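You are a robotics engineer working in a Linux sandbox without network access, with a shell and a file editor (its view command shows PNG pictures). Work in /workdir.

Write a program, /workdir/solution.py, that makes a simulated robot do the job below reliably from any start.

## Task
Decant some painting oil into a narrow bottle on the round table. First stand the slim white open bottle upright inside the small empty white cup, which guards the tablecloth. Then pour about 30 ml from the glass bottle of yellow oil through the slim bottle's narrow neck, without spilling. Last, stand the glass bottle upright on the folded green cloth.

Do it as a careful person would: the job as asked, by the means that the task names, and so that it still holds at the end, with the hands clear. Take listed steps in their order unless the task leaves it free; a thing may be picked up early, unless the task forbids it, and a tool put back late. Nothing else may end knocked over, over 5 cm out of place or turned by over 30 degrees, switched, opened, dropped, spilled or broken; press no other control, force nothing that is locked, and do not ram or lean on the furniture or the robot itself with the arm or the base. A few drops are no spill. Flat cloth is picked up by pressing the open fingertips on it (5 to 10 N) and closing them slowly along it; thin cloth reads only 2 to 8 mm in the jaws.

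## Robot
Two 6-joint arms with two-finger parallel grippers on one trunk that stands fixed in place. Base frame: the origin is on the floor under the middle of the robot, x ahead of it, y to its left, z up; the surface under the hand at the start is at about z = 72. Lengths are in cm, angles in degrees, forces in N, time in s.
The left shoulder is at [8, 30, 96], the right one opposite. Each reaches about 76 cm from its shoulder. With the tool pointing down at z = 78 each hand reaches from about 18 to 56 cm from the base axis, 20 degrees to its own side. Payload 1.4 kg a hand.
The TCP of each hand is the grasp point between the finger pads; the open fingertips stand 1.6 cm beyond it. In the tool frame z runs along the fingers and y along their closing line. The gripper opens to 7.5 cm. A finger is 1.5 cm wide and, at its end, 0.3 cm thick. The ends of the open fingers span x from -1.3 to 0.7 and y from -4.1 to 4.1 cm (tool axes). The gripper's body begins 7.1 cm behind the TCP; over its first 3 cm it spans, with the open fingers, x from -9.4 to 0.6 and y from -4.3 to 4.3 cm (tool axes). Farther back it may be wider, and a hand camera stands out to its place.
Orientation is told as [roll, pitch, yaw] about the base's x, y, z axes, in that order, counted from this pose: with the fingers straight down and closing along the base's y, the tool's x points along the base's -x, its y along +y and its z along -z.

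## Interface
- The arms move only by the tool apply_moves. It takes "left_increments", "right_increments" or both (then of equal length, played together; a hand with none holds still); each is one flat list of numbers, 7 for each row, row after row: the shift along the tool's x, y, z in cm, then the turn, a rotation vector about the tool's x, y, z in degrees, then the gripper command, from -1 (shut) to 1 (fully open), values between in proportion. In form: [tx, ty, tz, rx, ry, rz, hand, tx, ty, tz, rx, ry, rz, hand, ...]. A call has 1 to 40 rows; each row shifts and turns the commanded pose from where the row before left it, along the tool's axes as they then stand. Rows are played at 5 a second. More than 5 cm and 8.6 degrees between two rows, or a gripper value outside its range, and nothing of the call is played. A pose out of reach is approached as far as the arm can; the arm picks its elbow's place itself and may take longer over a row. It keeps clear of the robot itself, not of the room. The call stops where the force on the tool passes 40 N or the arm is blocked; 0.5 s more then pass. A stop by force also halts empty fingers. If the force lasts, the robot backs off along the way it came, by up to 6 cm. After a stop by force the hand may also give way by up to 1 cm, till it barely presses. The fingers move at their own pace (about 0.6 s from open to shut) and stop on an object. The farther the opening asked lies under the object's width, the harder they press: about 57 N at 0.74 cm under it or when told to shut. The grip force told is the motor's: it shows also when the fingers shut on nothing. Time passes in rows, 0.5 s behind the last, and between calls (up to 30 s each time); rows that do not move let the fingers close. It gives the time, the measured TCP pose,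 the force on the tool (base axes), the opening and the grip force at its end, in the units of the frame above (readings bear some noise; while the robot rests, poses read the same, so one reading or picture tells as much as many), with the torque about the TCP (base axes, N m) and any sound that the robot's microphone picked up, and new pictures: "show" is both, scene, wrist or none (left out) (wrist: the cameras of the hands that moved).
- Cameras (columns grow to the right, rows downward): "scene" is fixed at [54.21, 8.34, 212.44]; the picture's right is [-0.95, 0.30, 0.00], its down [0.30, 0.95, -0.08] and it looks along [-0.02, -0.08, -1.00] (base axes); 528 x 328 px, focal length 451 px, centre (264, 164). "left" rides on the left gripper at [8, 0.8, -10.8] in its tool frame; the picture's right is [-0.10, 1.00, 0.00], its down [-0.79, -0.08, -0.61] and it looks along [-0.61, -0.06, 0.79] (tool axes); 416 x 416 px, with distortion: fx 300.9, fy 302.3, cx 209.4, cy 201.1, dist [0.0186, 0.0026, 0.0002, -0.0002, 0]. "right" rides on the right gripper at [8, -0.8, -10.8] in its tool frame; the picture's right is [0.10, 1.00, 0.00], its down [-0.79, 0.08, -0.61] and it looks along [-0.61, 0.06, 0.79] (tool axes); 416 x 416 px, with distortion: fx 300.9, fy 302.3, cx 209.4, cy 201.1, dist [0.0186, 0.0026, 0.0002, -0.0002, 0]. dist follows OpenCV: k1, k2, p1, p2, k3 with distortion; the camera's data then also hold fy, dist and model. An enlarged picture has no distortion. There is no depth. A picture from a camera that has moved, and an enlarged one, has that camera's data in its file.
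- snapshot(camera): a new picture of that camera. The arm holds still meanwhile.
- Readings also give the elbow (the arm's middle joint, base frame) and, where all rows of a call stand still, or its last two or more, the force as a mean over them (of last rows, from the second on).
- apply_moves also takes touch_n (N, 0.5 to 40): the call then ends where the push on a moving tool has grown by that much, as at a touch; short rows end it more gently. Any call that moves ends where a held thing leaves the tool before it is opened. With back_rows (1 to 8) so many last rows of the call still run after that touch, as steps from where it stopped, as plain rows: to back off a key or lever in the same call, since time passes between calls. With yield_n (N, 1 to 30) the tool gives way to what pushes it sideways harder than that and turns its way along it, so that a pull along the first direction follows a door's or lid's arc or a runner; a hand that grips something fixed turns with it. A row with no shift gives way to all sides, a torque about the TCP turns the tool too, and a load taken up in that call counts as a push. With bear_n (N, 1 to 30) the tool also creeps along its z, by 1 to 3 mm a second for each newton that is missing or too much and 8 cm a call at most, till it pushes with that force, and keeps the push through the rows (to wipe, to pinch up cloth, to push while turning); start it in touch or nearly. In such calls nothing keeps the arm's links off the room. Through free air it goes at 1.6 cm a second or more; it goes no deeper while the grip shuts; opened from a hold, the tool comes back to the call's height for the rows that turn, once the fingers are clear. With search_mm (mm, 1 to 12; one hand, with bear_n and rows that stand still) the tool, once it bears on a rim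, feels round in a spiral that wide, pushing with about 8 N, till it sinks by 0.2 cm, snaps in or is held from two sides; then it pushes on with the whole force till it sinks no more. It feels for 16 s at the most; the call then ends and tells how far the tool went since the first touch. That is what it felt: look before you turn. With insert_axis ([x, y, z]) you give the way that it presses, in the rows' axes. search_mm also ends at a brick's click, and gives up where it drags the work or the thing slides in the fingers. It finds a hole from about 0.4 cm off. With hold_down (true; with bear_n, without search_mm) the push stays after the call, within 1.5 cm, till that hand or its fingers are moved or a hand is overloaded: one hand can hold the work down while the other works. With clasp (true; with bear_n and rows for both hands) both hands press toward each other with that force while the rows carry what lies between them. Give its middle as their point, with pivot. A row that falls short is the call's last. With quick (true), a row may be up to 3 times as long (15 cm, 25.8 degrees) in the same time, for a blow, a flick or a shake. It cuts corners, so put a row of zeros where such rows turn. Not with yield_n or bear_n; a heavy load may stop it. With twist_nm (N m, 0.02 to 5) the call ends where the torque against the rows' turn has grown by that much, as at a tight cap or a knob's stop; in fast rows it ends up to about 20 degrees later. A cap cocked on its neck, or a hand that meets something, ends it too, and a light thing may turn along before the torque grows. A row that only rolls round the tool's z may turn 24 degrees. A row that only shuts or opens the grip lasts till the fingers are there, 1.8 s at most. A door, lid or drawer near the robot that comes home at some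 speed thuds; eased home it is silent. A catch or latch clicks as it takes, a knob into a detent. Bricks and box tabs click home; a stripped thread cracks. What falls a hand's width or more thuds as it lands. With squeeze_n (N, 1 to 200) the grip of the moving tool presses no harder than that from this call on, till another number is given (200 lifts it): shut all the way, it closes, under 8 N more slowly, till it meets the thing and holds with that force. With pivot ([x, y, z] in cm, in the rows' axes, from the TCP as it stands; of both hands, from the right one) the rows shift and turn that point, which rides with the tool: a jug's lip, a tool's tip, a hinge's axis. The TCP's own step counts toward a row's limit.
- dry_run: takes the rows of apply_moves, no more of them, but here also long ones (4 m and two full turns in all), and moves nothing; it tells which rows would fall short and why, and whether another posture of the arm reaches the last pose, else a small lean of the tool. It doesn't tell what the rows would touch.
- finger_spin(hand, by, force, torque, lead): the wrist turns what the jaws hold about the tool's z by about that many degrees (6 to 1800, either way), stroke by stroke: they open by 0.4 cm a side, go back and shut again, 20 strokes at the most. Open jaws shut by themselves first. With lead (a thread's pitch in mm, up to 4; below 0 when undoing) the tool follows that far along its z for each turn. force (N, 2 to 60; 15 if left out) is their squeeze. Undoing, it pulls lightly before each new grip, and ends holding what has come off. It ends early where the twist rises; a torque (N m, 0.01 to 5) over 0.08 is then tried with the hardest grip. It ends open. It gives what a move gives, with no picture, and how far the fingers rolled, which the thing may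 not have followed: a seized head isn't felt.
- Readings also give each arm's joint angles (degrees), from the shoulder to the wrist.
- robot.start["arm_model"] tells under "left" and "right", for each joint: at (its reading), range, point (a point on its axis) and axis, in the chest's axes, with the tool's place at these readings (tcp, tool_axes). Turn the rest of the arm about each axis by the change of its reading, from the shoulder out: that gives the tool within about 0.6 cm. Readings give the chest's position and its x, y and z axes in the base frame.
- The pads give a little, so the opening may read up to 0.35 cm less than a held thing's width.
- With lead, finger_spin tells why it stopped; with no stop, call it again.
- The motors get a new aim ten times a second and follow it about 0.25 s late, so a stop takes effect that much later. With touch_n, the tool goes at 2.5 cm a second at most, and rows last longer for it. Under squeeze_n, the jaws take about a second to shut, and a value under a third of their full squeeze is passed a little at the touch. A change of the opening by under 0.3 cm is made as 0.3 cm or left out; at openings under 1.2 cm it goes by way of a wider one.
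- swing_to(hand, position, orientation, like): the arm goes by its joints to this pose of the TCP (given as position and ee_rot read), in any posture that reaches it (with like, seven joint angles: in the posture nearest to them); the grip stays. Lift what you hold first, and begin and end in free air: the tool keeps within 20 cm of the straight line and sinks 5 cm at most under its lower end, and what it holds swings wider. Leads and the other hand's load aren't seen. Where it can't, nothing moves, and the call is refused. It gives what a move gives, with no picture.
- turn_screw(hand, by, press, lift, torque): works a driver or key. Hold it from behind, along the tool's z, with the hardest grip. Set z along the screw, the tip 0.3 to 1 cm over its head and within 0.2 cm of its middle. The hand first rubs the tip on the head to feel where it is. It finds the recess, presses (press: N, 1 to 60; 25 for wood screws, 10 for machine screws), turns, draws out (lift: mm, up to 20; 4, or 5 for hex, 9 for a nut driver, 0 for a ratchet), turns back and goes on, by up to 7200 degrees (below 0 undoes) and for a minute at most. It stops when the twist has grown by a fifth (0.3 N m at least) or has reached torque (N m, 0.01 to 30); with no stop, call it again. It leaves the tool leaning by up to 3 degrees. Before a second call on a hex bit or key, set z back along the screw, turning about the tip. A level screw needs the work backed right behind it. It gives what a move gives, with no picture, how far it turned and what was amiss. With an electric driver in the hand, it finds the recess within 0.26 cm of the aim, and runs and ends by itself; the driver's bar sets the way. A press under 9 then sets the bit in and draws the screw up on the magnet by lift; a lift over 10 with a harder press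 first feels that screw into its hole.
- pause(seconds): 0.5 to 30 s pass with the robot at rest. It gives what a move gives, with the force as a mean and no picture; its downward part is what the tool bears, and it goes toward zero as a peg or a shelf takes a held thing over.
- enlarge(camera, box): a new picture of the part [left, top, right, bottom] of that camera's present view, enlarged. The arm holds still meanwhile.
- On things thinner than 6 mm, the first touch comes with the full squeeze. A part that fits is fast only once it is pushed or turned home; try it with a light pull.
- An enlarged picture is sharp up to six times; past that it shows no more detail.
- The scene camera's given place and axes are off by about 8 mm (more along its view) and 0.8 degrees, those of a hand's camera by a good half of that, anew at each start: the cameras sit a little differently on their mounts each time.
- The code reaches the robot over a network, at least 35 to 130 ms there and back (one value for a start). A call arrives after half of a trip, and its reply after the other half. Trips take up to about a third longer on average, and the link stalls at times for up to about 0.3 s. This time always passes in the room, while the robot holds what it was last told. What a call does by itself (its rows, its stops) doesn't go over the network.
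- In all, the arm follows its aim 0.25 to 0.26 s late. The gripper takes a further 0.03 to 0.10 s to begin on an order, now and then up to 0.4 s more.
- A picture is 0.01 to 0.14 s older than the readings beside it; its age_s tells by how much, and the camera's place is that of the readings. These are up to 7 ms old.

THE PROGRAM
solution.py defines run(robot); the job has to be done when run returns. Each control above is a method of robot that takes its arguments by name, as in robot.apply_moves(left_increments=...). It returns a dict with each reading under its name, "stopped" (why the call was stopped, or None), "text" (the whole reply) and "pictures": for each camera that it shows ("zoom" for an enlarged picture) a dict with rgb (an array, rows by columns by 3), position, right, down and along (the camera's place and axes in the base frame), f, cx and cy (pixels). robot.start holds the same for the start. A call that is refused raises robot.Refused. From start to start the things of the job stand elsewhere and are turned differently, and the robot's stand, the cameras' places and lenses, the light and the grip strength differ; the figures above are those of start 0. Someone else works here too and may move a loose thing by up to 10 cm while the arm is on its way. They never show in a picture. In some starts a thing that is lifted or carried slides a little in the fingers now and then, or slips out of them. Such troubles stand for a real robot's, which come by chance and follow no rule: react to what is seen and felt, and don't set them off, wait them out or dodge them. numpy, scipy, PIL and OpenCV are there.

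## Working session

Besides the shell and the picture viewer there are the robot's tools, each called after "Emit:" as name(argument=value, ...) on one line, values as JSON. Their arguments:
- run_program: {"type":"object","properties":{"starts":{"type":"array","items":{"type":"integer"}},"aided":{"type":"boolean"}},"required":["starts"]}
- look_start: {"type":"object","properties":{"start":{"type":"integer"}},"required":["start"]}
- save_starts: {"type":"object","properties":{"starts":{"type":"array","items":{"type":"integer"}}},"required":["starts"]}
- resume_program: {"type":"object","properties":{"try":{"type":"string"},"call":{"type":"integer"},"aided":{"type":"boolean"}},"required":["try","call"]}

Start 0 reads:
clock: 0.0
left_position: [39.64, 30.09, 88.54]
left_ee_rot: [0.3, 0.0, -0.3]
left_ft_force: [0.1, -0.2, -0.2]
left_ft_torque: [-0.01, 0.0, 0.02]
left_opening: 7.5
left_grip_force: 0.1
left_joint angles: [0.0, 26.6, 0.0, 93.3, 60.1, 90.3, -0.3]
left_elbow: [19.8, 30.0, 119.6]
right_position: [39.67, -30.26, 88.44]
right_ee_rot: [-0.3, 0.1, 0.0]
right_ft_force: [0.0, -0.4, -0.3]
right_ft_torque: [-0.05, 0.03, -0.01]
right_opening: 7.5
right_grip_force: 0.0
right_joint angles: [-0.3, 26.8, 0.0, 93.3, 60.0, 90.3, -0.3]
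right_elbow: [19.88, -30.09, 119.6]
chest position: [0.01, 0.0, 95.99]
chest axes: [[1.0, 0.0, 0.0], [0.0, 1.0, 0.0], [0.0, 0.0, 1.0]]
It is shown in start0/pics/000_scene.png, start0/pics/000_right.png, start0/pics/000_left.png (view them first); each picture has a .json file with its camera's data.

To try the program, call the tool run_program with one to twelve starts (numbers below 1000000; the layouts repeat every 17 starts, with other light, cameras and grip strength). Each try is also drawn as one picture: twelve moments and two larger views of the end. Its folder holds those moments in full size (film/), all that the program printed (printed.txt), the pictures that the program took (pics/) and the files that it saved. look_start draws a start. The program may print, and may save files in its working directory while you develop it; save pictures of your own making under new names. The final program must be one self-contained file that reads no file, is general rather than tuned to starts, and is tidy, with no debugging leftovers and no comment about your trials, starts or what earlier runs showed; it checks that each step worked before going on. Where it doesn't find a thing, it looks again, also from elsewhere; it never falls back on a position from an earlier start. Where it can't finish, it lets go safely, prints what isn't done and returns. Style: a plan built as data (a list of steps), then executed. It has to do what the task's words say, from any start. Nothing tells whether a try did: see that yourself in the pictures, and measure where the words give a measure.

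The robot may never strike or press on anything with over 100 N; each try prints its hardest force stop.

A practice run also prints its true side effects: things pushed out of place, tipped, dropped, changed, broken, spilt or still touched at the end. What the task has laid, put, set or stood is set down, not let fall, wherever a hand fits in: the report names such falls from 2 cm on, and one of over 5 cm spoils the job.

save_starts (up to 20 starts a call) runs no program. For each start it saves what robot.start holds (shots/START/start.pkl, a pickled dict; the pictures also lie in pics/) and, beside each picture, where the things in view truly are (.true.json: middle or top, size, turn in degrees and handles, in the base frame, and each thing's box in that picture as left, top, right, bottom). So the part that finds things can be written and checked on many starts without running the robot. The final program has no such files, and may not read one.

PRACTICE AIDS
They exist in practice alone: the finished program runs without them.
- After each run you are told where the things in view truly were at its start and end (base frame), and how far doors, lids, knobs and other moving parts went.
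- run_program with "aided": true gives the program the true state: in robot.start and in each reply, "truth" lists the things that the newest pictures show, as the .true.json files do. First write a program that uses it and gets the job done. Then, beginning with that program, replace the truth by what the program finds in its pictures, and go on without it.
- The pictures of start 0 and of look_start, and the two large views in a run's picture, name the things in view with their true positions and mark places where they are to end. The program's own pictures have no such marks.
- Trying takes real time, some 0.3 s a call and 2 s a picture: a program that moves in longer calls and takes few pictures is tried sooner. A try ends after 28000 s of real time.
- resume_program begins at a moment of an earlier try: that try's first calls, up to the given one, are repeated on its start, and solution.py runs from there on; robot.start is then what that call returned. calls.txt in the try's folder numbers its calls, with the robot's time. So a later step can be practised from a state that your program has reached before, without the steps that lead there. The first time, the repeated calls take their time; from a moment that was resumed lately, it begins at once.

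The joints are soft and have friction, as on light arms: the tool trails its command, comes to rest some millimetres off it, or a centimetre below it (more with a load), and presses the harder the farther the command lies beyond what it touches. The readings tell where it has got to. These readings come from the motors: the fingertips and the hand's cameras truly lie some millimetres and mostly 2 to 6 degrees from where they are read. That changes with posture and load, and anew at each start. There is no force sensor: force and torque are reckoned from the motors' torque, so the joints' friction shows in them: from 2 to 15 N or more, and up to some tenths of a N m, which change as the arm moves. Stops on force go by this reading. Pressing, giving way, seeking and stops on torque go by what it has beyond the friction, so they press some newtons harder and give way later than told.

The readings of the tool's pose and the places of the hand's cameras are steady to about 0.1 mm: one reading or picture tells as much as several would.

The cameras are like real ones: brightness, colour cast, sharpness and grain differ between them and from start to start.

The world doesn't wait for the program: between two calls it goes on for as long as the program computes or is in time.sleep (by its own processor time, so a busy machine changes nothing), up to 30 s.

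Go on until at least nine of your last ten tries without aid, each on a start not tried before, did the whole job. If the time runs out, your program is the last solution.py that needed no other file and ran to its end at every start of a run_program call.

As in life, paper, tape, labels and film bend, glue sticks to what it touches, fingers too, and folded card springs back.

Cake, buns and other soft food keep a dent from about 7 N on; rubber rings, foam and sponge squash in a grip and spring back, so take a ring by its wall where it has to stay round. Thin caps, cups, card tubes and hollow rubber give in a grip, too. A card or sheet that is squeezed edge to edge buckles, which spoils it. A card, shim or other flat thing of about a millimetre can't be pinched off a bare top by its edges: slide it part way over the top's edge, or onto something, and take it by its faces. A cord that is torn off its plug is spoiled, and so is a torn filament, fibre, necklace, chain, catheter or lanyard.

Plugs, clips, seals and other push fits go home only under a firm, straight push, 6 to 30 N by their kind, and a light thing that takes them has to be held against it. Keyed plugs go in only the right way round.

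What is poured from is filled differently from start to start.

```bash
cd /workdir; ls -laR . | head -50; cat start0/pics/*.json; nproc; python3 -V
```

```text
.:
total 16
drwxr-xr-x  4 agent agent 4096 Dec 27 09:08 .
drwxr-xr-x 22 root  root  4096 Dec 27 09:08 ..
drwxr-xr-x  2 agent agent 4096 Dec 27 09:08 pics
drwxr-xr-x  3 agent agent 4096 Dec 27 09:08 start0

./pics:
total 8
drwxr-xr-x 2 agent agent 4096 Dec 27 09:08 .
drwxr-xr-x 4 agent agent 4096 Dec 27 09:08 ..

./start0:
total 12
drwxr-xr-x 3 agent agent 4096 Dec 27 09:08 .
drwxr-xr-x 4 agent agent 4096 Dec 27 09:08 ..
drwxr-xr-x 2 agent agent 4096 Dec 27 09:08 pics

./start0/pics:
total 832
drwxr-xr-x 2 agent agent   4096 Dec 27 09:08 .
drwxr-xr-x 3 agent agent   4096 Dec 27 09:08 ..
-rw-r--r-- 1 agent agent    273 Jan  1  1970 000_left.json
-rw-r--r-- 1 agent agent 245259 Jan  1  1970 000_left.png
-rw-r--r-- 1 agent agent    274 Jan  1  1970 000_right.json
-rw-r--r-- 1 agent agent 268992 Jan  1  1970 000_right.png
-rw-r--r-- 1 agent agent    195 Jan  1  1970 000_scene.json
-rw-r--r-- 1 agent agent 313954 Jan  1  1970 000_scene.png
{"position": [31.63, 30.87, 99.42], "right": [0.1022, 0.9948, 0.0051], "down": [0.7875, -0.0841, 0.6106], "along": [0.6078, -0.0584, -0.792], "f": 300.9, "cx": 209.4, "cy": 201.1, "fy": 302.3, "dist": [0.0186, 0.0026, 0.0002, -0.0002, 0], "model": "radial", "age_s": 0.085}{"position": [31.75, -31.0, 99.29], "right": [-0.0976, 0.9952, -0.0047], "down": [0.7881, 0.0801, 0.6103], "along": [0.6077, 0.0558, -0.7922], "f": 300.9, "cx": 209.4, "cy": 201.1, "fy": 302.3, "dist": [0.0186, 0.0026, 0.0002, -0.0002, 0], "model": "radial", "age_s": 0.106}{"position": [54.21, 8.34, 212.44], "right": [-0.9525, 0.3044, 0.0], "down": [0.3034, 0.9494, -0.0814], "along": [-0.0248, -0.0775, -0.9967], "f":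 450.6, "cx": 264.0, "cy": 164.0, "age_s": 0.095}2
Python 3.13.15
```

View /workdir/start0/pics/000_scene.png

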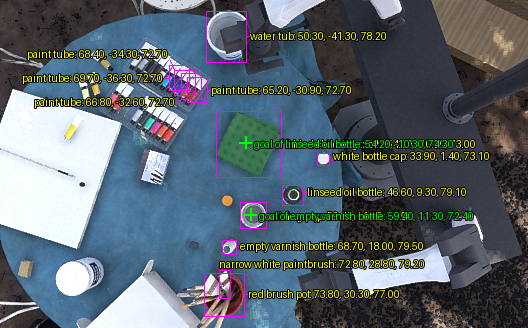

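View /workdir/start0/pics/000_right.png

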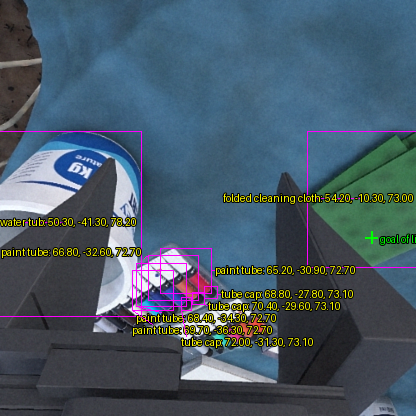

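View /workdir/start0/pics/000_left.png

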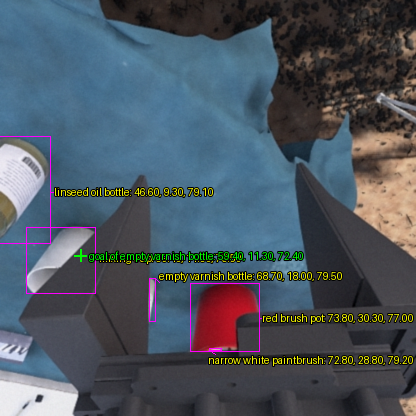

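Emit:
save_starts(starts=[0,1,2,3,4,5,6,7,8,9,10,11,12,13,14,15,16])

```text
shots/0: start.pkl, pics/000_scene.true.json, pics/000_right.true.json, pics/000_left.true.json
shots/1: start.pkl, pics/000_scene.true.json, pics/000_right.true.json, pics/000_left.true.json
shots/2: start.pkl, pics/000_scene.true.json, pics/000_right.true.json, pics/000_left.true.json
shots/3: start.pkl, pics/000_scene.true.json, pics/000_right.true.json, pics/000_left.true.json
shots/4: start.pkl, pics/000_scene.true.json, pics/000_right.true.json, pics/000_left.true.json
shots/5: start.pkl, pics/000_scene.true.json, pics/000_right.true.json, pics/000_left.true.json
shots/6: start.pkl, pics/000_scene.true.json, pics/000_right.true.json, pics/000_left.true.json
shots/7: start.pkl, pics/000_scene.true.json, pics/000_right.true.json, pics/000_left.true.json
shots/8: start.pkl, pics/000_scene.true.json, pics/000_right.true.json, pics/000_left.true.json
shots/9: start.pkl, pics/000_scene.true.json, pics/000_right.true.json, pics/000_left.true.json
shots/10: start.pkl, pics/000_scene.true.json, pics/000_right.true.json, pics/000_left.true.json
shots/11: start.pkl, pics/000_scene.true.json, pics/000_right.true.json, pics/000_left.true.json
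shots/12: start.pkl, pics/000_scene.true.json, pics/000_right.true.json, pics/000_left.true.json
shots/13: start.pkl, pics/000_scene.true.json, pics/000_right.true.json, pics/000_left.true.json
shots/14: start.pkl, pics/000_scene.true.json, pics/000_right.true.json, pics/000_left.true.json
shots/15: start.pkl, pics/000_scene.true.json, pics/000_right.true.json, pics/000_left.true.json
shots/16: start.pkl, pics/000_scene.true.json, pics/000_right.true.json, pics/000_left.true.json
```

```bash
cd /workdir; ls -R shots/0; cat shots/0/pics/000_scene.true.json; python3 -c "
import pickle
s=pickle.load(open('shots/0/start.pkl','rb'))
for k,v in s.items():
    if k=='pictures':
        for c,p in v.items(): print(c,{a:(b if a!='rgb' else b.shape) for a,b in p.items()})
    else: print(k,repr(v))
"
```

```text
shots/0:
pics
start.pkl

shots/0/pics:
000_left.json
000_left.png
000_left.true.json
000_right.json
000_right.png
000_right.true.json
000_scene.json
000_scene.png
000_scene.true.json
{"time_s": 0.0, "things": [{"name": "empty varnish bottle", "centre": [68.7, 18.0, 79.5], "size": [3.0, 3.0, 15.0], "yaw": -38.0, "tilt": 0, "foot_top_z": [72.0, 87.0], "box": [222, 240, 236, 254]}, {"name": "mixing cup", "top": [59.4, 11.3, 72.4], "size": [4.1, 4.1], "yaw": -166.0}, {"name": "linseed oil bottle", "centre": [46.6, 9.3, 79.1], "size": [5.8, 5.7, 14.3], "yaw": 124.0, "tilt": 0, "foot_top_z": [72.0, 86.3], "box": [282, 185, 303, 205]}, {"name": "folded cleaning cloth", "centre": [54.2, -10.3, 73.0], "size": [16.1, 16.8, 2.0], "yaw": -43.0, "tilt": 0, "foot_top_z": [71.9, 74.1], "box": [216, 111, 281, 177]}, {"name": "water tub", "centre": [50.3, -41.3, 78.2], "size": [12.7, 12.4, 12.4], "yaw": -153.0, "tilt": 0, "foot_top_z": [72.0, 84.4], "box": [206, 11, 246, 62]}, {"name": "mixing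 cup", "centre": [59.4, 11.3, 75.5], "size": [7.4, 7.2, 7.0], "yaw": -166.0, "tilt": 0, "foot_top_z": [72.0, 79.0], "box": [240, 202, 266, 228]}, {"name": "paint tube", "centre": [65.2, -30.9, 72.7], "size": [2.3, 1.7, 9.4], "yaw": 130.0, "tilt": 85, "foot_top_z": [71.4, 74.0], "box": [187, 77, 207, 102]}, {"name": "paint tube", "centre": [66.8, -32.6, 72.7], "size": [2.3, 1.7, 9.4], "yaw": 130.0, "tilt": 85, "foot_top_z": [71.4, 74.0], "box": [181, 73, 201, 99]}, {"name": "white bottle cap", "centre": [33.9, 1.4, 73.1], "size": [3.4, 3.4, 2.2], "yaw": -135.0, "tilt": 0, "foot_top_z": [72.0, 74.2], "box": [317, 153, 329, 165]}, {"name": "tube cap", "centre": [68.8, -27.8, 73.1], "size": [1.4, 1.4, 1.2], "yaw": 130.0, "tilt": 85, "foot_top_z": [72.4, 73.9]}, {"name": "paint tube", "centre": [68.4, -34.3, 72.7], "size": [2.3, 1.7, 9.4], "yaw": 130.0, "tilt": 85, "foot_top_z": [71.4, 74.0], "box": [174, 70, 195, 95]}, {"name": "narrow white paintbrush", "centre": [72.8, 28.8, 79.2], "size": [2.8, 0.9, 16.5], "yaw": -157.0, "tilt": 36, "foot_top_z": [71.8, 86.6], "box": [219, 270, 230, 298]}, {"name": "tube cap", "centre": [70.4, -29.6, 73.1], "size": [1.4, 1.4, 1.2], "yaw": 130.0, "tilt": 85, "foot_top_z": [72.4, 73.9]}, {"name": "paint tube", "centre": [69.7, -36.3, 72.7], "size": [2.3, 1.7, 9.4], "yaw": 130.0, "tilt": 85, "foot_top_z": [71.4, 74.0], "box": [169, 65, 189, 90]}, {"name": "tube cap", "centre": [72.0, -31.3, 73.1], "size": [1.4, 1.4, 1.2], "yaw": 130.0, "tilt": 85, "foot_top_z": [72.4, 73.9]}, {"name": "red brush pot", "centre": [73.8, 30.3, 77.0], "size": [11.1, 11.1, 10.0], "yaw": -135.0, "tilt": 0, "foot_top_z": [72.0, 82.0], "box": [204, 273, 244, 316]}]}stopped None
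text 'clock: 0.0\nleft_position: [39.64, 30.09, 88.54]\nleft_ee_rot: [0.3, 0.0, -0.3]\nleft_ft_force: [0.1, -0.2, -0.2]\nleft_ft_torque: [-0.01, 0.0, 0.02]\nleft_opening: 7.5\nleft_grip_force: 0.1\nleft_joint angles: [0.0, 26.6, 0.0, 93.3, 60.1, 90.3, -0.3]\nleft_elbow: [19.8, 30.0, 119.6]\nright_position: [39.67, -30.26, 88.44]\nright_ee_rot: [-0.3, 0.1, 0.0]\nright_ft_force: [0.0, -0.4, -0.3]\nright_ft_torque: [-0.05, 0.03, -0.01]\nright_opening: 7.5\nright_grip_force: 0.0\nright_joint angles: [-0.3, 26.8, 0.0, 93.3, 60.0, 90.3, -0.3]\nright_elbow: [19.88, -30.09, 119.6]\nchest position: [0.01, 0.0, 95.99]\nchest axes: [[1.0, 0.0, 0.0], [0.0, 1.0, 0.0], [0.0, 0.0, 1.0]]'
clock 0.0
left_position [39.64, 30.09, 88.54]
left_ee_rot [0.3, 0.0, -0.3]
left_ft_force [0.1, -0.2, -0.2]
left_ft_torque [-0.01, 0.0, 0.02]
left_opening 7.5
left_grip_force 0.1
left_joint angles [0.0, 26.6, 0.0, 93.3, 60.1, 90.3, -0.3]
left_elbow [19.8, 30.0, 119.6]
right_position [39.67, -30.26, 88.44]
right_ee_rot [-0.3, 0.1, 0.0]
right_ft_force [0.0, -0.4, -0.3]
right_ft_torque [-0.05, 0.03, -0.01]
right_opening 7.5
right_grip_force 0.0
right_joint angles [-0.3, 26.8, 0.0, 93.3, 60.0, 90.3, -0.3]
right_elbow [19.88, -30.09, 119.6]
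chest position [0.01, 0.0, 95.99]
chest axes [[1.0, 0.0, 0.0], [0.0, 1.0, 0.0], [0.0, 0.0, 1.0]]
scene {'position': array([ 54.21,   8.34, 212.44]), 'right': array([-0.9525,  0.3044,  0.    ]), 'down': array([ 0.3034,  0.9494, -0.0814]), 'along': array([-0.0248, -0.0775, -0.9967]), 'f': 450.6, 'cx': 264.0, 'cy': 164.0, 'age_s': 0.095, 'rgb': (328, 528, 3)}
right {'position': array([ 31.75, -31.  ,  99.29]), 'right': array([-0.0976,  0.9952, -0.0047]), 'down': array([0.7881, 0.0801, 0.6103]), 'along': array([ 0.6077,  0.0558, -0.7922]), 'f': 300.9, 'cx': 209.4, 'cy': 201.1, 'fy': 302.3, 'dist': array([ 0.0186,  0.0026,  0.0002, -0.0002,  0.    ]), 'model': 'radial', 'age_s': 0.106, 'rgb': (416, 416, 3)}
left {'position': array([31.63, 30.87, 99.42]), 'right': array([0.1022, 0.9948, 0.0051]), 'down': array([ 0.7875, -0.0841,  0.6106]), 'along': array([ 0.6078, -0.0584, -0.792 ]), 'f': 300.9, 'cx': 209.4, 'cy': 201.1, 'fy': 302.3, 'dist': array([ 0.0186,  0.0026,  0.0002, -0.0002,  0.    ]), 'model': 'radial', 'age_s': 0.085, 'rgb': (416, 416, 3)}
arm_model {'left': {'at': [0.01, 26.62, 0.0, 93.3, 60.13, 90.26, -0.25], 'range': [[-148.0, 173.0], [-88.0, 118.0], [0.0, 0.0], [2.0, 175.0], [-88.0, 88.0], [2.0, 178.0], [-118.0, 118.0]], 'point': [[6.0, 30.0, -4.09], [8.0, 30.0, 0.0], [8.0, 30.0, 0.0], [19.83, 29.99, 23.6], [44.06, 29.99, 16.58], [48.0, 29.99, 9.18], [44.05, 30.01, 5.65]], 'axis': [[0.0, 0.0, -1.0], [0.0002, 1.0, 0.0], [0.0, 0.0, 0.0], [0.0002, 1.0, 0.0], [0.0002, 1.0, 0.0], [1.0, -0.0002, -0.0008], [0.0008, -0.0045, 1.0]], 'slides': [False, False, False, False, False, False, False], 'tcp': [39.64, 30.09, -7.45], 'tool_axes': [[-1.0, 0.0046, 0.0009], [0.0046, 1.0, 0.0045], [-0.0008, 0.0045, -1.0]]}, 'right': {'at': [-0.26, 26.78, 0.0, 93.33, 59.96, 90.33, -0.26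], 'range': [[-148.0, 173.0], [-88.0, 118.0], [0.0, 0.0], [2.0, 175.0], [-88.0, 88.0], [2.0, 178.0], [-118.0, 118.0]], 'point': [[6.0, -30.0, -4.09], [8.0, -30.01, 0.0], [8.0, -30.01, 0.0], [19.9, -30.06, 23.57], [44.1, -30.17, 16.47], [48.04, -30.19, 9.06], [44.08, -30.19, 5.54]], 'axis': [[0.0, 0.0, 1.0], [0.0045, 1.0, 0.0], [0.0, 0.0, 0.0], [0.0045, 1.0, 0.0], [0.0045, 1.0, 0.0], [-1.0, 0.0045, 0.0013], [-0.0013, -0.0058, -1.0]], 'slides': [False, False, False, False, False, False, False], 'tcp': [39.67, -30.27, -7.56], 'tool_axes': [[-1.0, -0.0001, 0.0013], [-0.0001, 1.0, -0.0058], [-0.0013, -0.0058, -1.0]]}}
```

```bash
cd /workdir; mkdir -p dev; cat > dev/overview.py <<'E'
import pickle,json,numpy as np,cv2
from PIL import Image
ims=[]
for i in range(17):
    s=pickle.load(open(f'shots/{i}/start.pkl','rb'))
    t=json.load(open(f'shots/{i}/pics/000_scene.true.json'))['things']
    print(i,'cam',s['pictures']['scene']['position'],s['pictures']['scene']['right'],s['pictures']['scene']['along'],s['pictures']['scene']['f'], s['left_position'],s['right_position'])
    for o in t:
        if 'centre' in o and not any(w in o['name'] for w in('tube',)): print('    ',o['name'],o['centre'],o['size'],o['yaw'],o.get('foot_top_z'))
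    im=s['pictures']['scene']['rgb'].copy()
    cv2.putText(im,str(i),(5,25),0,0.9,(255,255,0),2)
    ims.append(im)
ims.append(np.zeros_like(ims[0]))
for k in range(3):
    g=np.vstack([np.hstack(ims[k*6+r*2:k*6+r*2+2]) for r in range(3)])
    Image.fromarray(cv2.resize(g,None,fx=1.5,fy=1.5,interpolation=cv2.INTER_CUBIC)).save(f'dev/ov{k}.png')
E
python3 dev/overview.py
```

```text
0 cam [ 54.21   8.34 212.44] [-0.9525  0.3044  0.    ] [-0.0248 -0.0775 -0.9967] 450.6 [39.64, 30.09, 88.54] [39.67, -30.26, 88.44]
     empty varnish bottle [68.7, 18.0, 79.5] [3.0, 3.0, 15.0] -38.0 [72.0, 87.0]
     linseed oil bottle [46.6, 9.3, 79.1] [5.8, 5.7, 14.3] 124.0 [72.0, 86.3]
     folded cleaning cloth [54.2, -10.3, 73.0] [16.1, 16.8, 2.0] -43.0 [71.9, 74.1]
     water tub [50.3, -41.3, 78.2] [12.7, 12.4, 12.4] -153.0 [72.0, 84.4]
     mixing cup [59.4, 11.3, 75.5] [7.4, 7.2, 7.0] -166.0 [72.0, 79.0]
     white bottle cap [33.9, 1.4, 73.1] [3.4, 3.4, 2.2] -135.0 [72.0, 74.2]
     narrow white paintbrush [72.8, 28.8, 79.2] [2.8, 0.9, 16.5] -157.0 [71.8, 86.6]
     red brush pot [73.8, 30.3, 77.0] [11.1, 11.1, 10.0] -135.0 [72.0, 82.0]
1 cam [ 25.39 -13.88 176.44] [ 0.663  -0.7486  0.    ] [ 0.2766  0.245  -0.9292] 322.4 [40.1, 29.9, 88.94] [39.92, -29.76, 88.43]
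     empty varnish bottle [61.9, 24.3, 79.5] [3.0, 3.0, 15.0] 75.0 [72.0, 87.0]
     linseed oil bottle [40.6, -0.8, 79.1] [5.8, 5.7, 14.3] -131.0 [72.0, 86.3]
     folded cleaning cloth [53.7, -14.2, 73.0] [16.1, 16.8, 2.0] -89.0 [71.9, 74.1]
     water tub [50.3, -41.3, 78.2] [12.7, 12.4, 12.4] -153.0 [72.0, 84.4]
     mixing cup [56.1, 16.1, 75.5] [7.4, 7.2, 7.0] 48.0 [72.0, 79.0]
     white bottle cap [33.9, 1.4, 73.1] [3.4, 3.4, 2.2] -135.0 [72.0, 74.2]
     narrow white paintbrush [72.8, 28.8, 79.2] [2.8, 0.9, 16.5] -157.0 [71.8, 86.6]
     red brush pot [73.8, 30.3, 77.0] [11.1, 11.1, 10.0] -135.0 [72.0, 82.0]
2 cam [ 38.   -23.01 178.33] [ 0.9537 -0.3008  0.    ] [ 0.0895  0.2837 -0.9547] 377.1 [39.71, 29.97, 88.52] [39.45, -30.01, 88.43]
     empty varnish bottle [65.5, 11.4, 79.5] [3.0, 3.0, 15.0] -148.0 [72.0, 87.0]
     linseed oil bottle [45.0, -7.1, 79.1] [5.8, 5.7, 14.3] 20.0 [72.0, 86.3]
     folded cleaning cloth [60.5, -17.3, 73.0] [16.1, 16.8, 2.0] 85.0 [71.9, 74.1]
     water tub [50.3, -48.4, 78.2] [12.7, 12.4, 12.4] -153.0 [72.0, 84.4]
     white bottle cap [33.9, -5.7, 73.1] [3.4, 3.4, 2.2] -135.0 [72.0, 74.2]
     mixing cup [55.9, 3.5, 75.5] [7.4, 7.2, 7.0] -154.0 [72.0, 79.0]
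     narrow white paintbrush [72.8, 21.7, 79.2] [2.8, 0.9, 16.5] -157.0 [71.8, 86.6]
     wide orange flat paintbrush [76.0, 28.8, 83.9] [2.7, 1.2, 29.6] -107.0 [71.6, 96.2]
     red brush pot [73.8, 23.2, 77.0] [11.1, 11.1, 10.0] -135.0 [72.0, 82.0]
3 cam [ 26.64  18.76 179.19] [-0.6787 -0.7344  0.    ] [ 0.2162 -0.1998 -0.9557] 450.6 [39.74, 29.97, 88.45] [39.61, -30.18, 88.42]
     empty varnish bottle [70.9, 10.9, 79.5] [3.0, 3.0, 15.0] -58.0 [72.0, 87.0]
     linseed oil bottle [63.1, -6.2, 79.1] [5.8, 5.7, 14.3] -171.0 [72.0, 86.3]
     folded cleaning cloth [50.9, -23.2, 73.0] [16.1, 16.8, 2.0] -27.0 [71.9, 74.1]
     water tub [57.4, -48.4, 78.2] [12.7, 12.4, 12.4] -153.0 [72.0, 84.4]
     white bottle cap [41.0, -5.7, 73.1] [3.4, 3.4, 2.2] -135.0 [72.0, 74.2]
     mixing cup [58.3, 5.4, 75.5] [7.4, 7.2, 7.0] -126.0 [72.0, 79.0]
     narrow white paintbrush [79.8, 21.7, 79.2] [2.8, 0.9, 16.5] -157.0 [71.8, 86.6]
     red brush pot [80.9, 23.2, 77.0] [11.1, 11.1, 10.0] -135.0 [72.0, 82.0]
4 cam [ 22.73 -21.64 213.69] [ 0.5776 -0.8163  0.    ] [ 0.2414  0.1709 -0.9553] 450.6 [39.33, 30.07, 88.88] [39.65, -30.13, 88.42]
     empty varnish bottle [72.7, 11.5, 79.5] [3.0, 3.0, 15.0] 6.0 [72.0, 87.0]
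     linseed oil bottle [43.8, -13.4, 79.1] [5.8, 5.7, 14.3] 117.0 [72.0, 86.3]
     folded cleaning cloth [60.4, -20.9, 73.0] [16.1, 16.8, 2.0] -155.0 [71.9, 74.1]
     water tub [57.4, -48.4, 78.2] [12.7, 12.4, 12.4] -153.0 [72.0, 84.4]
     white bottle cap [41.0, -5.7, 73.1] [3.4, 3.4, 2.2] -135.0 [72.0, 74.2]
     mixing cup [64.6, 1.1, 75.5] [7.4, 7.2, 7.0] 15.0 [72.0, 79.0]
     narrow white paintbrush [79.8, 21.7, 79.2] [2.8, 0.9, 16.5] -157.0 [71.8, 86.6]
     red brush pot [80.9, 23.2, 77.0] [11.1, 11.1, 10.0] -135.0 [72.0, 82.0]
     wide orange flat paintbrush [83.1, 28.8, 83.9] [2.7, 1.2, 29.6] -107.0 [71.6, 96.2]
5 cam [ 13.61   1.08 177.29] [-0.0357 -0.9994  0.    ] [ 0.4405 -0.0157 -0.8976] 397.8 [39.72, 30.24, 88.51] [39.72, -30.23, 88.41]
     empty varnish bottle [68.7, 16.2, 79.5] [3.0, 3.0, 15.0] 4.0 [72.0, 87.0]
     linseed oil bottle [61.2, -7.3, 79.1] [5.8, 5.7, 14.3] -4.0 [72.0, 86.3]
     folded cleaning cloth [47.7, -21.3, 73.0] [16.1, 16.8, 2.0] 141.0 [71.9, 74.1]
     water tub [57.4, -48.4, 78.2] [12.7, 12.4, 12.4] -153.0 [72.0, 84.4]
     white bottle cap [41.0, -5.7, 73.1] [3.4, 3.4, 2.2] -135.0 [72.0, 74.2]
     mixing cup [62.7, 7.6, 75.5] [7.4, 7.2, 7.0] 86.0 [72.0, 79.0]
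     narrow white paintbrush [79.8, 21.7, 79.2] [2.8, 0.9, 16.5] -157.0 [71.8, 86.6]
     red brush pot [80.9, 23.2, 77.0] [11.1, 11.1, 10.0] -135.0 [72.0, 82.0]
     wide orange flat paintbrush [83.1, 28.8, 83.9] [2.7, 1.2, 29.6] -107.0 [71.6, 96.2]
6 cam [ 63.08   5.88 177.84] [-0.5789  0.8154  0.    ] [-0.1414 -0.1003 -0.9849] 429.8 [39.76, 30.15, 88.54] [39.64, -30.3, 88.41]
     empty varnish bottle [67.2, 12.4, 79.5] [3.0, 3.0, 15.0] -19.0 [72.0, 87.0]
     linseed oil bottle [47.0, 4.5, 79.1] [5.8, 5.7, 14.3] -176.0 [72.0, 86.3]
     folded cleaning cloth [57.9, -15.9, 73.0] [16.1, 16.8, 2.0] -137.0 [71.9, 74.1]
     water tub [53.9, -44.8, 78.2] [12.7, 12.4, 12.4] -153.0 [72.0, 84.4]
     white bottle cap [37.5, -2.1, 73.1] [3.4, 3.4, 2.2] -135.0 [72.0, 74.2]
     mixing cup [58.0, 6.6, 75.5] [7.4, 7.2, 7.0] -45.0 [72.0, 79.0]
     red brush pot [77.3, 26.7, 77.0] [11.1, 11.1, 10.0] -135.0 [72.0, 82.0]
7 cam [ 63.45   3.38 181.76] [-0.4871  0.8734  0.    ] [-0.1652 -0.0921 -0.9819] 329.9 [39.76, 30.31, 88.55] [39.83, -30.29, 88.45]
     empty varnish bottle [71.0, 14.0, 79.5] [3.0, 3.0, 15.0] 169.0 [72.0, 87.0]
     linseed oil bottle [47.7, 4.0, 79.1] [5.8, 5.7, 14.3] -103.0 [72.0, 86.3]
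     folded cleaning cloth [45.8, -22.3, 73.0] [16.1, 16.8, 2.0] -114.0 [71.9, 74.1]
     water tub [53.9, -44.8, 78.2] [12.7, 12.4, 12.4] -153.0 [72.0, 84.4]
     white bottle cap [37.5, -2.1, 73.1] [3.4, 3.4, 2.2] -135.0 [72.0, 74.2]
     mixing cup [62.6, 9.1, 75.5] [7.4, 7.2, 7.0] 121.0 [72.0, 79.0]
     narrow white paintbrush [76.3, 25.2, 79.2] [2.8, 0.9, 16.5] -157.0 [71.8, 86.6]
     red brush pot [77.3, 26.7, 77.0] [11.1, 11.1, 10.0] -135.0 [72.0, 82.0]
     wide orange flat paintbrush [79.6, 32.3, 83.9] [2.7, 1.2, 29.6] -107.0 [71.6, 96.2]
8 cam [ 55.49   1.26 217.33] [-0.5224  0.8527  0.    ] [-0.0732 -0.0448 -0.9963] 450.6 [39.72, 30.05, 88.61] [39.79, -30.3, 88.44]
     empty varnish bottle [69.3, 7.9, 79.5] [3.0, 3.0, 15.0] 149.0 [72.0, 87.0]
     linseed oil bottle [51.1, 1.5, 79.1] [5.8, 5.7, 14.3] 145.0 [72.0, 86.3]
     folded cleaning cloth [48.6, -22.4, 73.0] [16.1, 16.8, 2.0] -66.0 [71.9, 74.1]
     water tub [53.9, -44.8, 78.2] [12.7, 12.4, 12.4] -153.0 [72.0, 84.4]
     mixing cup [58.1, 9.7, 75.5] [7.4, 7.2, 7.0] 16.0 [72.0, 79.0]
     white bottle cap [37.5, -2.1, 73.1] [3.4, 3.4, 2.2] -135.0 [72.0, 74.2]
     narrow white paintbrush [76.3, 25.2, 79.2] [2.8, 0.9, 16.5] -157.0 [71.8, 86.6]
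     red brush pot [77.3, 26.7, 77.0] [11.1, 11.1, 10.0] -135.0 [72.0, 82.0]
9 cam [ 63.18  -9.71 184.52] [-0.1668  0.986   0.    ] [-0.1442 -0.0244 -0.9893] 450.6 [39.82, 30.04, 88.58] [39.72, -29.99, 88.43]
     empty varnish bottle [56.9, 4.6, 79.5] [3.0, 3.0, 15.0] -118.0 [72.0, 87.0]
     linseed oil bottle [58.5, -5.9, 79.1] [5.8, 5.7, 14.3] -107.0 [72.0, 86.3]
     folded cleaning cloth [62.6, -26.0, 73.0] [16.1, 16.8, 2.0] 180.0 [71.9, 74.1]
     white bottle cap [37.5, -9.2, 73.1] [3.4, 3.4, 2.2] -135.0 [72.0, 74.2]
     water tub [53.9, -51.9, 78.2] [12.7, 12.4, 12.4] -153.0 [72.0, 84.4]
     mixing cup [66.8, 6.7, 75.5] [7.4, 7.2, 7.0] -153.0 [72.0, 79.0]
     narrow white paintbrush [76.3, 18.2, 79.2] [2.8, 0.9, 16.5] -157.0 [71.8, 86.6]
     wide orange flat paintbrush [79.6, 25.2, 83.9] [2.7, 1.2, 29.6] -107.0 [71.6, 96.2]
     red brush pot [77.3, 19.7, 77.0] [11.1, 11.1, 10.0] -135.0 [72.0, 82.0]
10 cam [ 48.67   3.95 181.28] [-0.9888 -0.1493  0.    ] [ 0.0093 -0.0616 -0.9981] 435.1 [39.89, 29.91, 88.56] [39.47, -30.2, 88.42]
     empty varnish bottle [64.2, 6.5, 79.5] [3.0, 3.0, 15.0] -136.0 [72.0, 87.0]
     linseed oil bottle [45.4, 2.7, 79.1] [5.8, 5.7, 14.3] -47.0 [72.0, 86.3]
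     folded cleaning cloth [62.2, -19.8, 73.0] [16.1, 16.8, 2.0] 130.0 [71.9, 74.1]
     water tub [53.9, -44.8, 78.2] [12.7, 12.4, 12.4] -153.0 [72.0, 84.4]
     mixing cup [61.1, 17.5, 75.5] [7.4, 7.2, 7.0] 125.0 [72.0, 79.0]
     white bottle cap [37.5, -2.1, 73.1] [3.4, 3.4, 2.2] -135.0 [72.0, 74.2]
     narrow white paintbrush [76.3, 25.2, 79.2] [2.8, 0.9, 16.5] -157.0 [71.8, 86.6]
     red brush pot [77.3, 26.7, 77.0] [11.1, 11.1, 10.0] -135.0 [72.0, 82.0]
11 cam [ 44.85 -28.77 179.15] [ 0.9949 -0.1004  0.    ] [ 0.0283  0.2801 -0.9596] 370.2 [39.29, 30.29, 89.02] [39.75, -29.96, 88.42]
     empty varnish bottle [70.5, 8.6, 79.5] [3.0, 3.0, 15.0] -90.0 [72.0, 87.0]
     linseed oil bottle [46.5, -7.6, 79.1] [5.8, 5.7, 14.3] 129.0 [72.0, 86.3]
     folded cleaning cloth [62.4, -20.7, 73.0] [16.1, 16.8, 2.0] -68.0 [71.9, 74.1]
     white bottle cap [37.5, -9.2, 73.1] [3.4, 3.4, 2.2] -135.0 [72.0, 74.2]
     water tub [53.9, -51.9, 78.2] [12.7, 12.4, 12.4] -153.0 [72.0, 84.4]
     mixing cup [58.3, 5.7, 75.5] [7.4, 7.2, 7.0] -159.0 [72.0, 79.0]
     narrow white paintbrush [76.3, 18.2, 79.2] [2.8, 0.9, 16.5] -157.0 [71.8, 86.6]
     wide orange flat paintbrush [79.6, 25.2, 83.9] [2.7, 1.2, 29.6] -107.0 [71.6, 96.2]
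     orange bottle cap [69.3, -5.7, 73.2] [3.1, 3.1, 2.4] -135.0 [72.0, 74.4]
12 cam [ 56.88  -7.92 177.57] [0.3847 0.9231 0.    ] [-0.2248  0.0937 -0.9699] 450.6 [39.69, 30.32, 88.47] [39.66, -30.15, 88.41]
     empty varnish bottle [51.2, 6.1, 79.5] [3.0, 3.0, 15.0] -133.0 [72.0, 87.0]
     linseed oil bottle [41.9, 1.3, 79.1] [5.8, 5.7, 14.3] -84.0 [72.0, 86.3]
     folded cleaning cloth [48.6, -15.7, 73.0] [16.1, 16.8, 2.0] 100.0 [71.9, 74.1]
     water tub [46.8, -44.8, 78.2] [12.7, 12.4, 12.4] -153.0 [72.0, 84.4]
     mixing cup [55.3, 13.2, 75.5] [7.4, 7.2, 7.0] 107.0 [72.0, 79.0]
     narrow white paintbrush [69.2, 25.2, 79.2] [2.8, 0.9, 16.5] -157.0 [71.8, 86.6]
     red brush pot [70.3, 26.7, 77.0] [11.1, 11.1, 10.0] -135.0 [72.0, 82.0]
     white bottle cap [30.4, -2.1, 73.1] [3.4, 3.4, 2.2] -135.0 [72.0, 74.2]
13 cam [ 16.28   7.09 175.83] [-0.3085 -0.9512  0.    ] [ 0.4031 -0.1307 -0.9058] 447.9 [39.8, 29.82, 88.59] [39.79, -30.11, 88.46]
     empty varnish bottle [65.4, 3.7, 79.5] [3.0, 3.0, 15.0] -28.0 [72.0, 87.0]
     linseed oil bottle [60.2, -3.8, 79.1] [5.8, 5.7, 14.3] -122.0 [72.0, 86.3]
     folded cleaning cloth [47.4, -21.5, 73.0] [16.1, 16.8, 2.0] 27.0 [71.9, 74.1]
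     water tub [57.4, -48.4, 78.2] [12.7, 12.4, 12.4] -153.0 [72.0, 84.4]
     white bottle cap [41.0, -5.7, 73.1] [3.4, 3.4, 2.2] -135.0 [72.0, 74.2]
     mixing cup [52.2, 2.7, 75.5] [7.4, 7.2, 7.0] 118.0 [72.0, 79.0]
     narrow white paintbrush [79.8, 21.7, 79.2] [2.8, 0.9, 16.5] -157.0 [71.8, 86.6]
     red brush pot [80.9, 23.2, 77.0] [11.1, 11.1, 10.0] -135.0 [72.0, 82.0]
     wide orange flat paintbrush [83.1, 28.8, 83.9] [2.7, 1.2, 29.6] -107.0 [71.6, 96.2]
     wide white paintbrush [82.8, 21.8, 79.3] [4.5, 0.9, 16.0] -138.0 [71.6, 87.0]
14 cam [ 17.87  -1.29 173.94] [ 0.047  -0.9989  0.    ] [ 0.4297  0.0202 -0.9028] 385.0 [39.79, 29.87, 88.49] [39.73, -29.93, 88.47]
     empty varnish bottle [68.5, 8.4, 79.5] [3.0, 3.0, 15.0] -133.0 [72.0, 87.0]
     linseed oil bottle [51.1, -1.1, 79.1] [5.8, 5.7, 14.3] 55.0 [72.0, 86.3]
     folded cleaning cloth [60.5, -15.1, 73.0] [16.1, 16.8, 2.0] 147.0 [71.9, 74.1]
     water tub [57.4, -48.4, 78.2] [12.7, 12.4, 12.4] -153.0 [72.0, 84.4]
     white bottle cap [41.0, -5.7, 73.1] [3.4, 3.4, 2.2] -135.0 [72.0, 74.2]
     mixing cup [58.1, 8.1, 75.5] [7.4, 7.2, 7.0] 110.0 [72.0, 79.0]
     narrow white paintbrush [79.8, 21.7, 79.2] [2.8, 0.9, 16.5] -157.0 [71.8, 86.6]
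     red brush pot [80.9, 23.2, 77.0] [11.1, 11.1, 10.0] -135.0 [72.0, 82.0]
     wide orange flat paintbrush [83.1, 28.8, 83.9] [2.7, 1.2, 29.6] -107.0 [71.6, 96.2]
15 cam [ 23.57  -4.2  177.22] [ 0.2011 -0.9796  0.    ] [ 0.3382  0.0694 -0.9385] 386.0 [39.78, 30.0, 88.6] [39.94, -30.27, 88.45]
     empty varnish bottle [65.5, 15.2, 79.5] [3.0, 3.0, 15.0] -127.0 [72.0, 87.0]
     linseed oil bottle [49.5, 0.4, 79.1] [5.8, 5.7, 14.3] 160.0 [72.0, 86.3]
     folded cleaning cloth [58.4, -16.3, 73.0] [16.1, 16.8, 2.0] 169.0 [71.9, 74.1]
     water tub [53.9, -44.8, 78.2] [12.7, 12.4, 12.4] -153.0 [72.0, 84.4]
     white bottle cap [37.5, -2.1, 73.1] [3.4, 3.4, 2.2] -135.0 [72.0, 74.2]
     mixing cup [61.4, 6.1, 75.5] [7.4, 7.2, 7.0] 122.0 [72.0, 79.0]
     narrow white paintbrush [76.3, 25.2, 79.2] [2.8, 0.9, 16.5] -157.0 [71.8, 86.6]
     red brush pot [77.3, 26.7, 77.0] [11.1, 11.1, 10.0] -135.0 [72.0, 82.0]
     wide orange flat paintbrush [79.6, 32.3, 83.9] [2.7, 1.2, 29.6] -107.0 [71.6, 96.2]
16 cam [ 51.89   6.49 215.78] [-0.6541  0.7564  0.    ] [-0.0663 -0.0574 -0.9961] 450.6 [39.78, 30.1, 88.61] [39.72, -30.03, 88.46]
     empty varnish bottle [60.2, 6.1, 79.5] [3.0, 3.0, 15.0] 34.0 [72.0, 87.0]
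     linseed oil bottle [49.0, 3.5, 79.1] [5.8, 5.7, 14.3] -112.0 [72.0, 86.3]
     folded cleaning cloth [54.6, -16.7, 73.0] [16.1, 16.8, 2.0] -169.0 [71.9, 74.1]
     water tub [53.9, -44.8, 78.2] [12.7, 12.4, 12.4] -153.0 [72.0, 84.4]
     white bottle cap [37.5, -2.1, 73.1] [3.4, 3.4, 2.2] -135.0 [72.0, 74.2]
     mixing cup [64.5, 14.3, 75.5] [7.4, 7.2, 7.0] 139.0 [72.0, 79.0]
     narrow white paintbrush [76.3, 25.2, 79.2] [2.8, 0.9, 16.5] -157.0 [71.8, 86.6]
     red brush pot [77.3, 26.7, 77.0] [11.1, 11.1, 10.0] -135.0 [72.0, 82.0]
```

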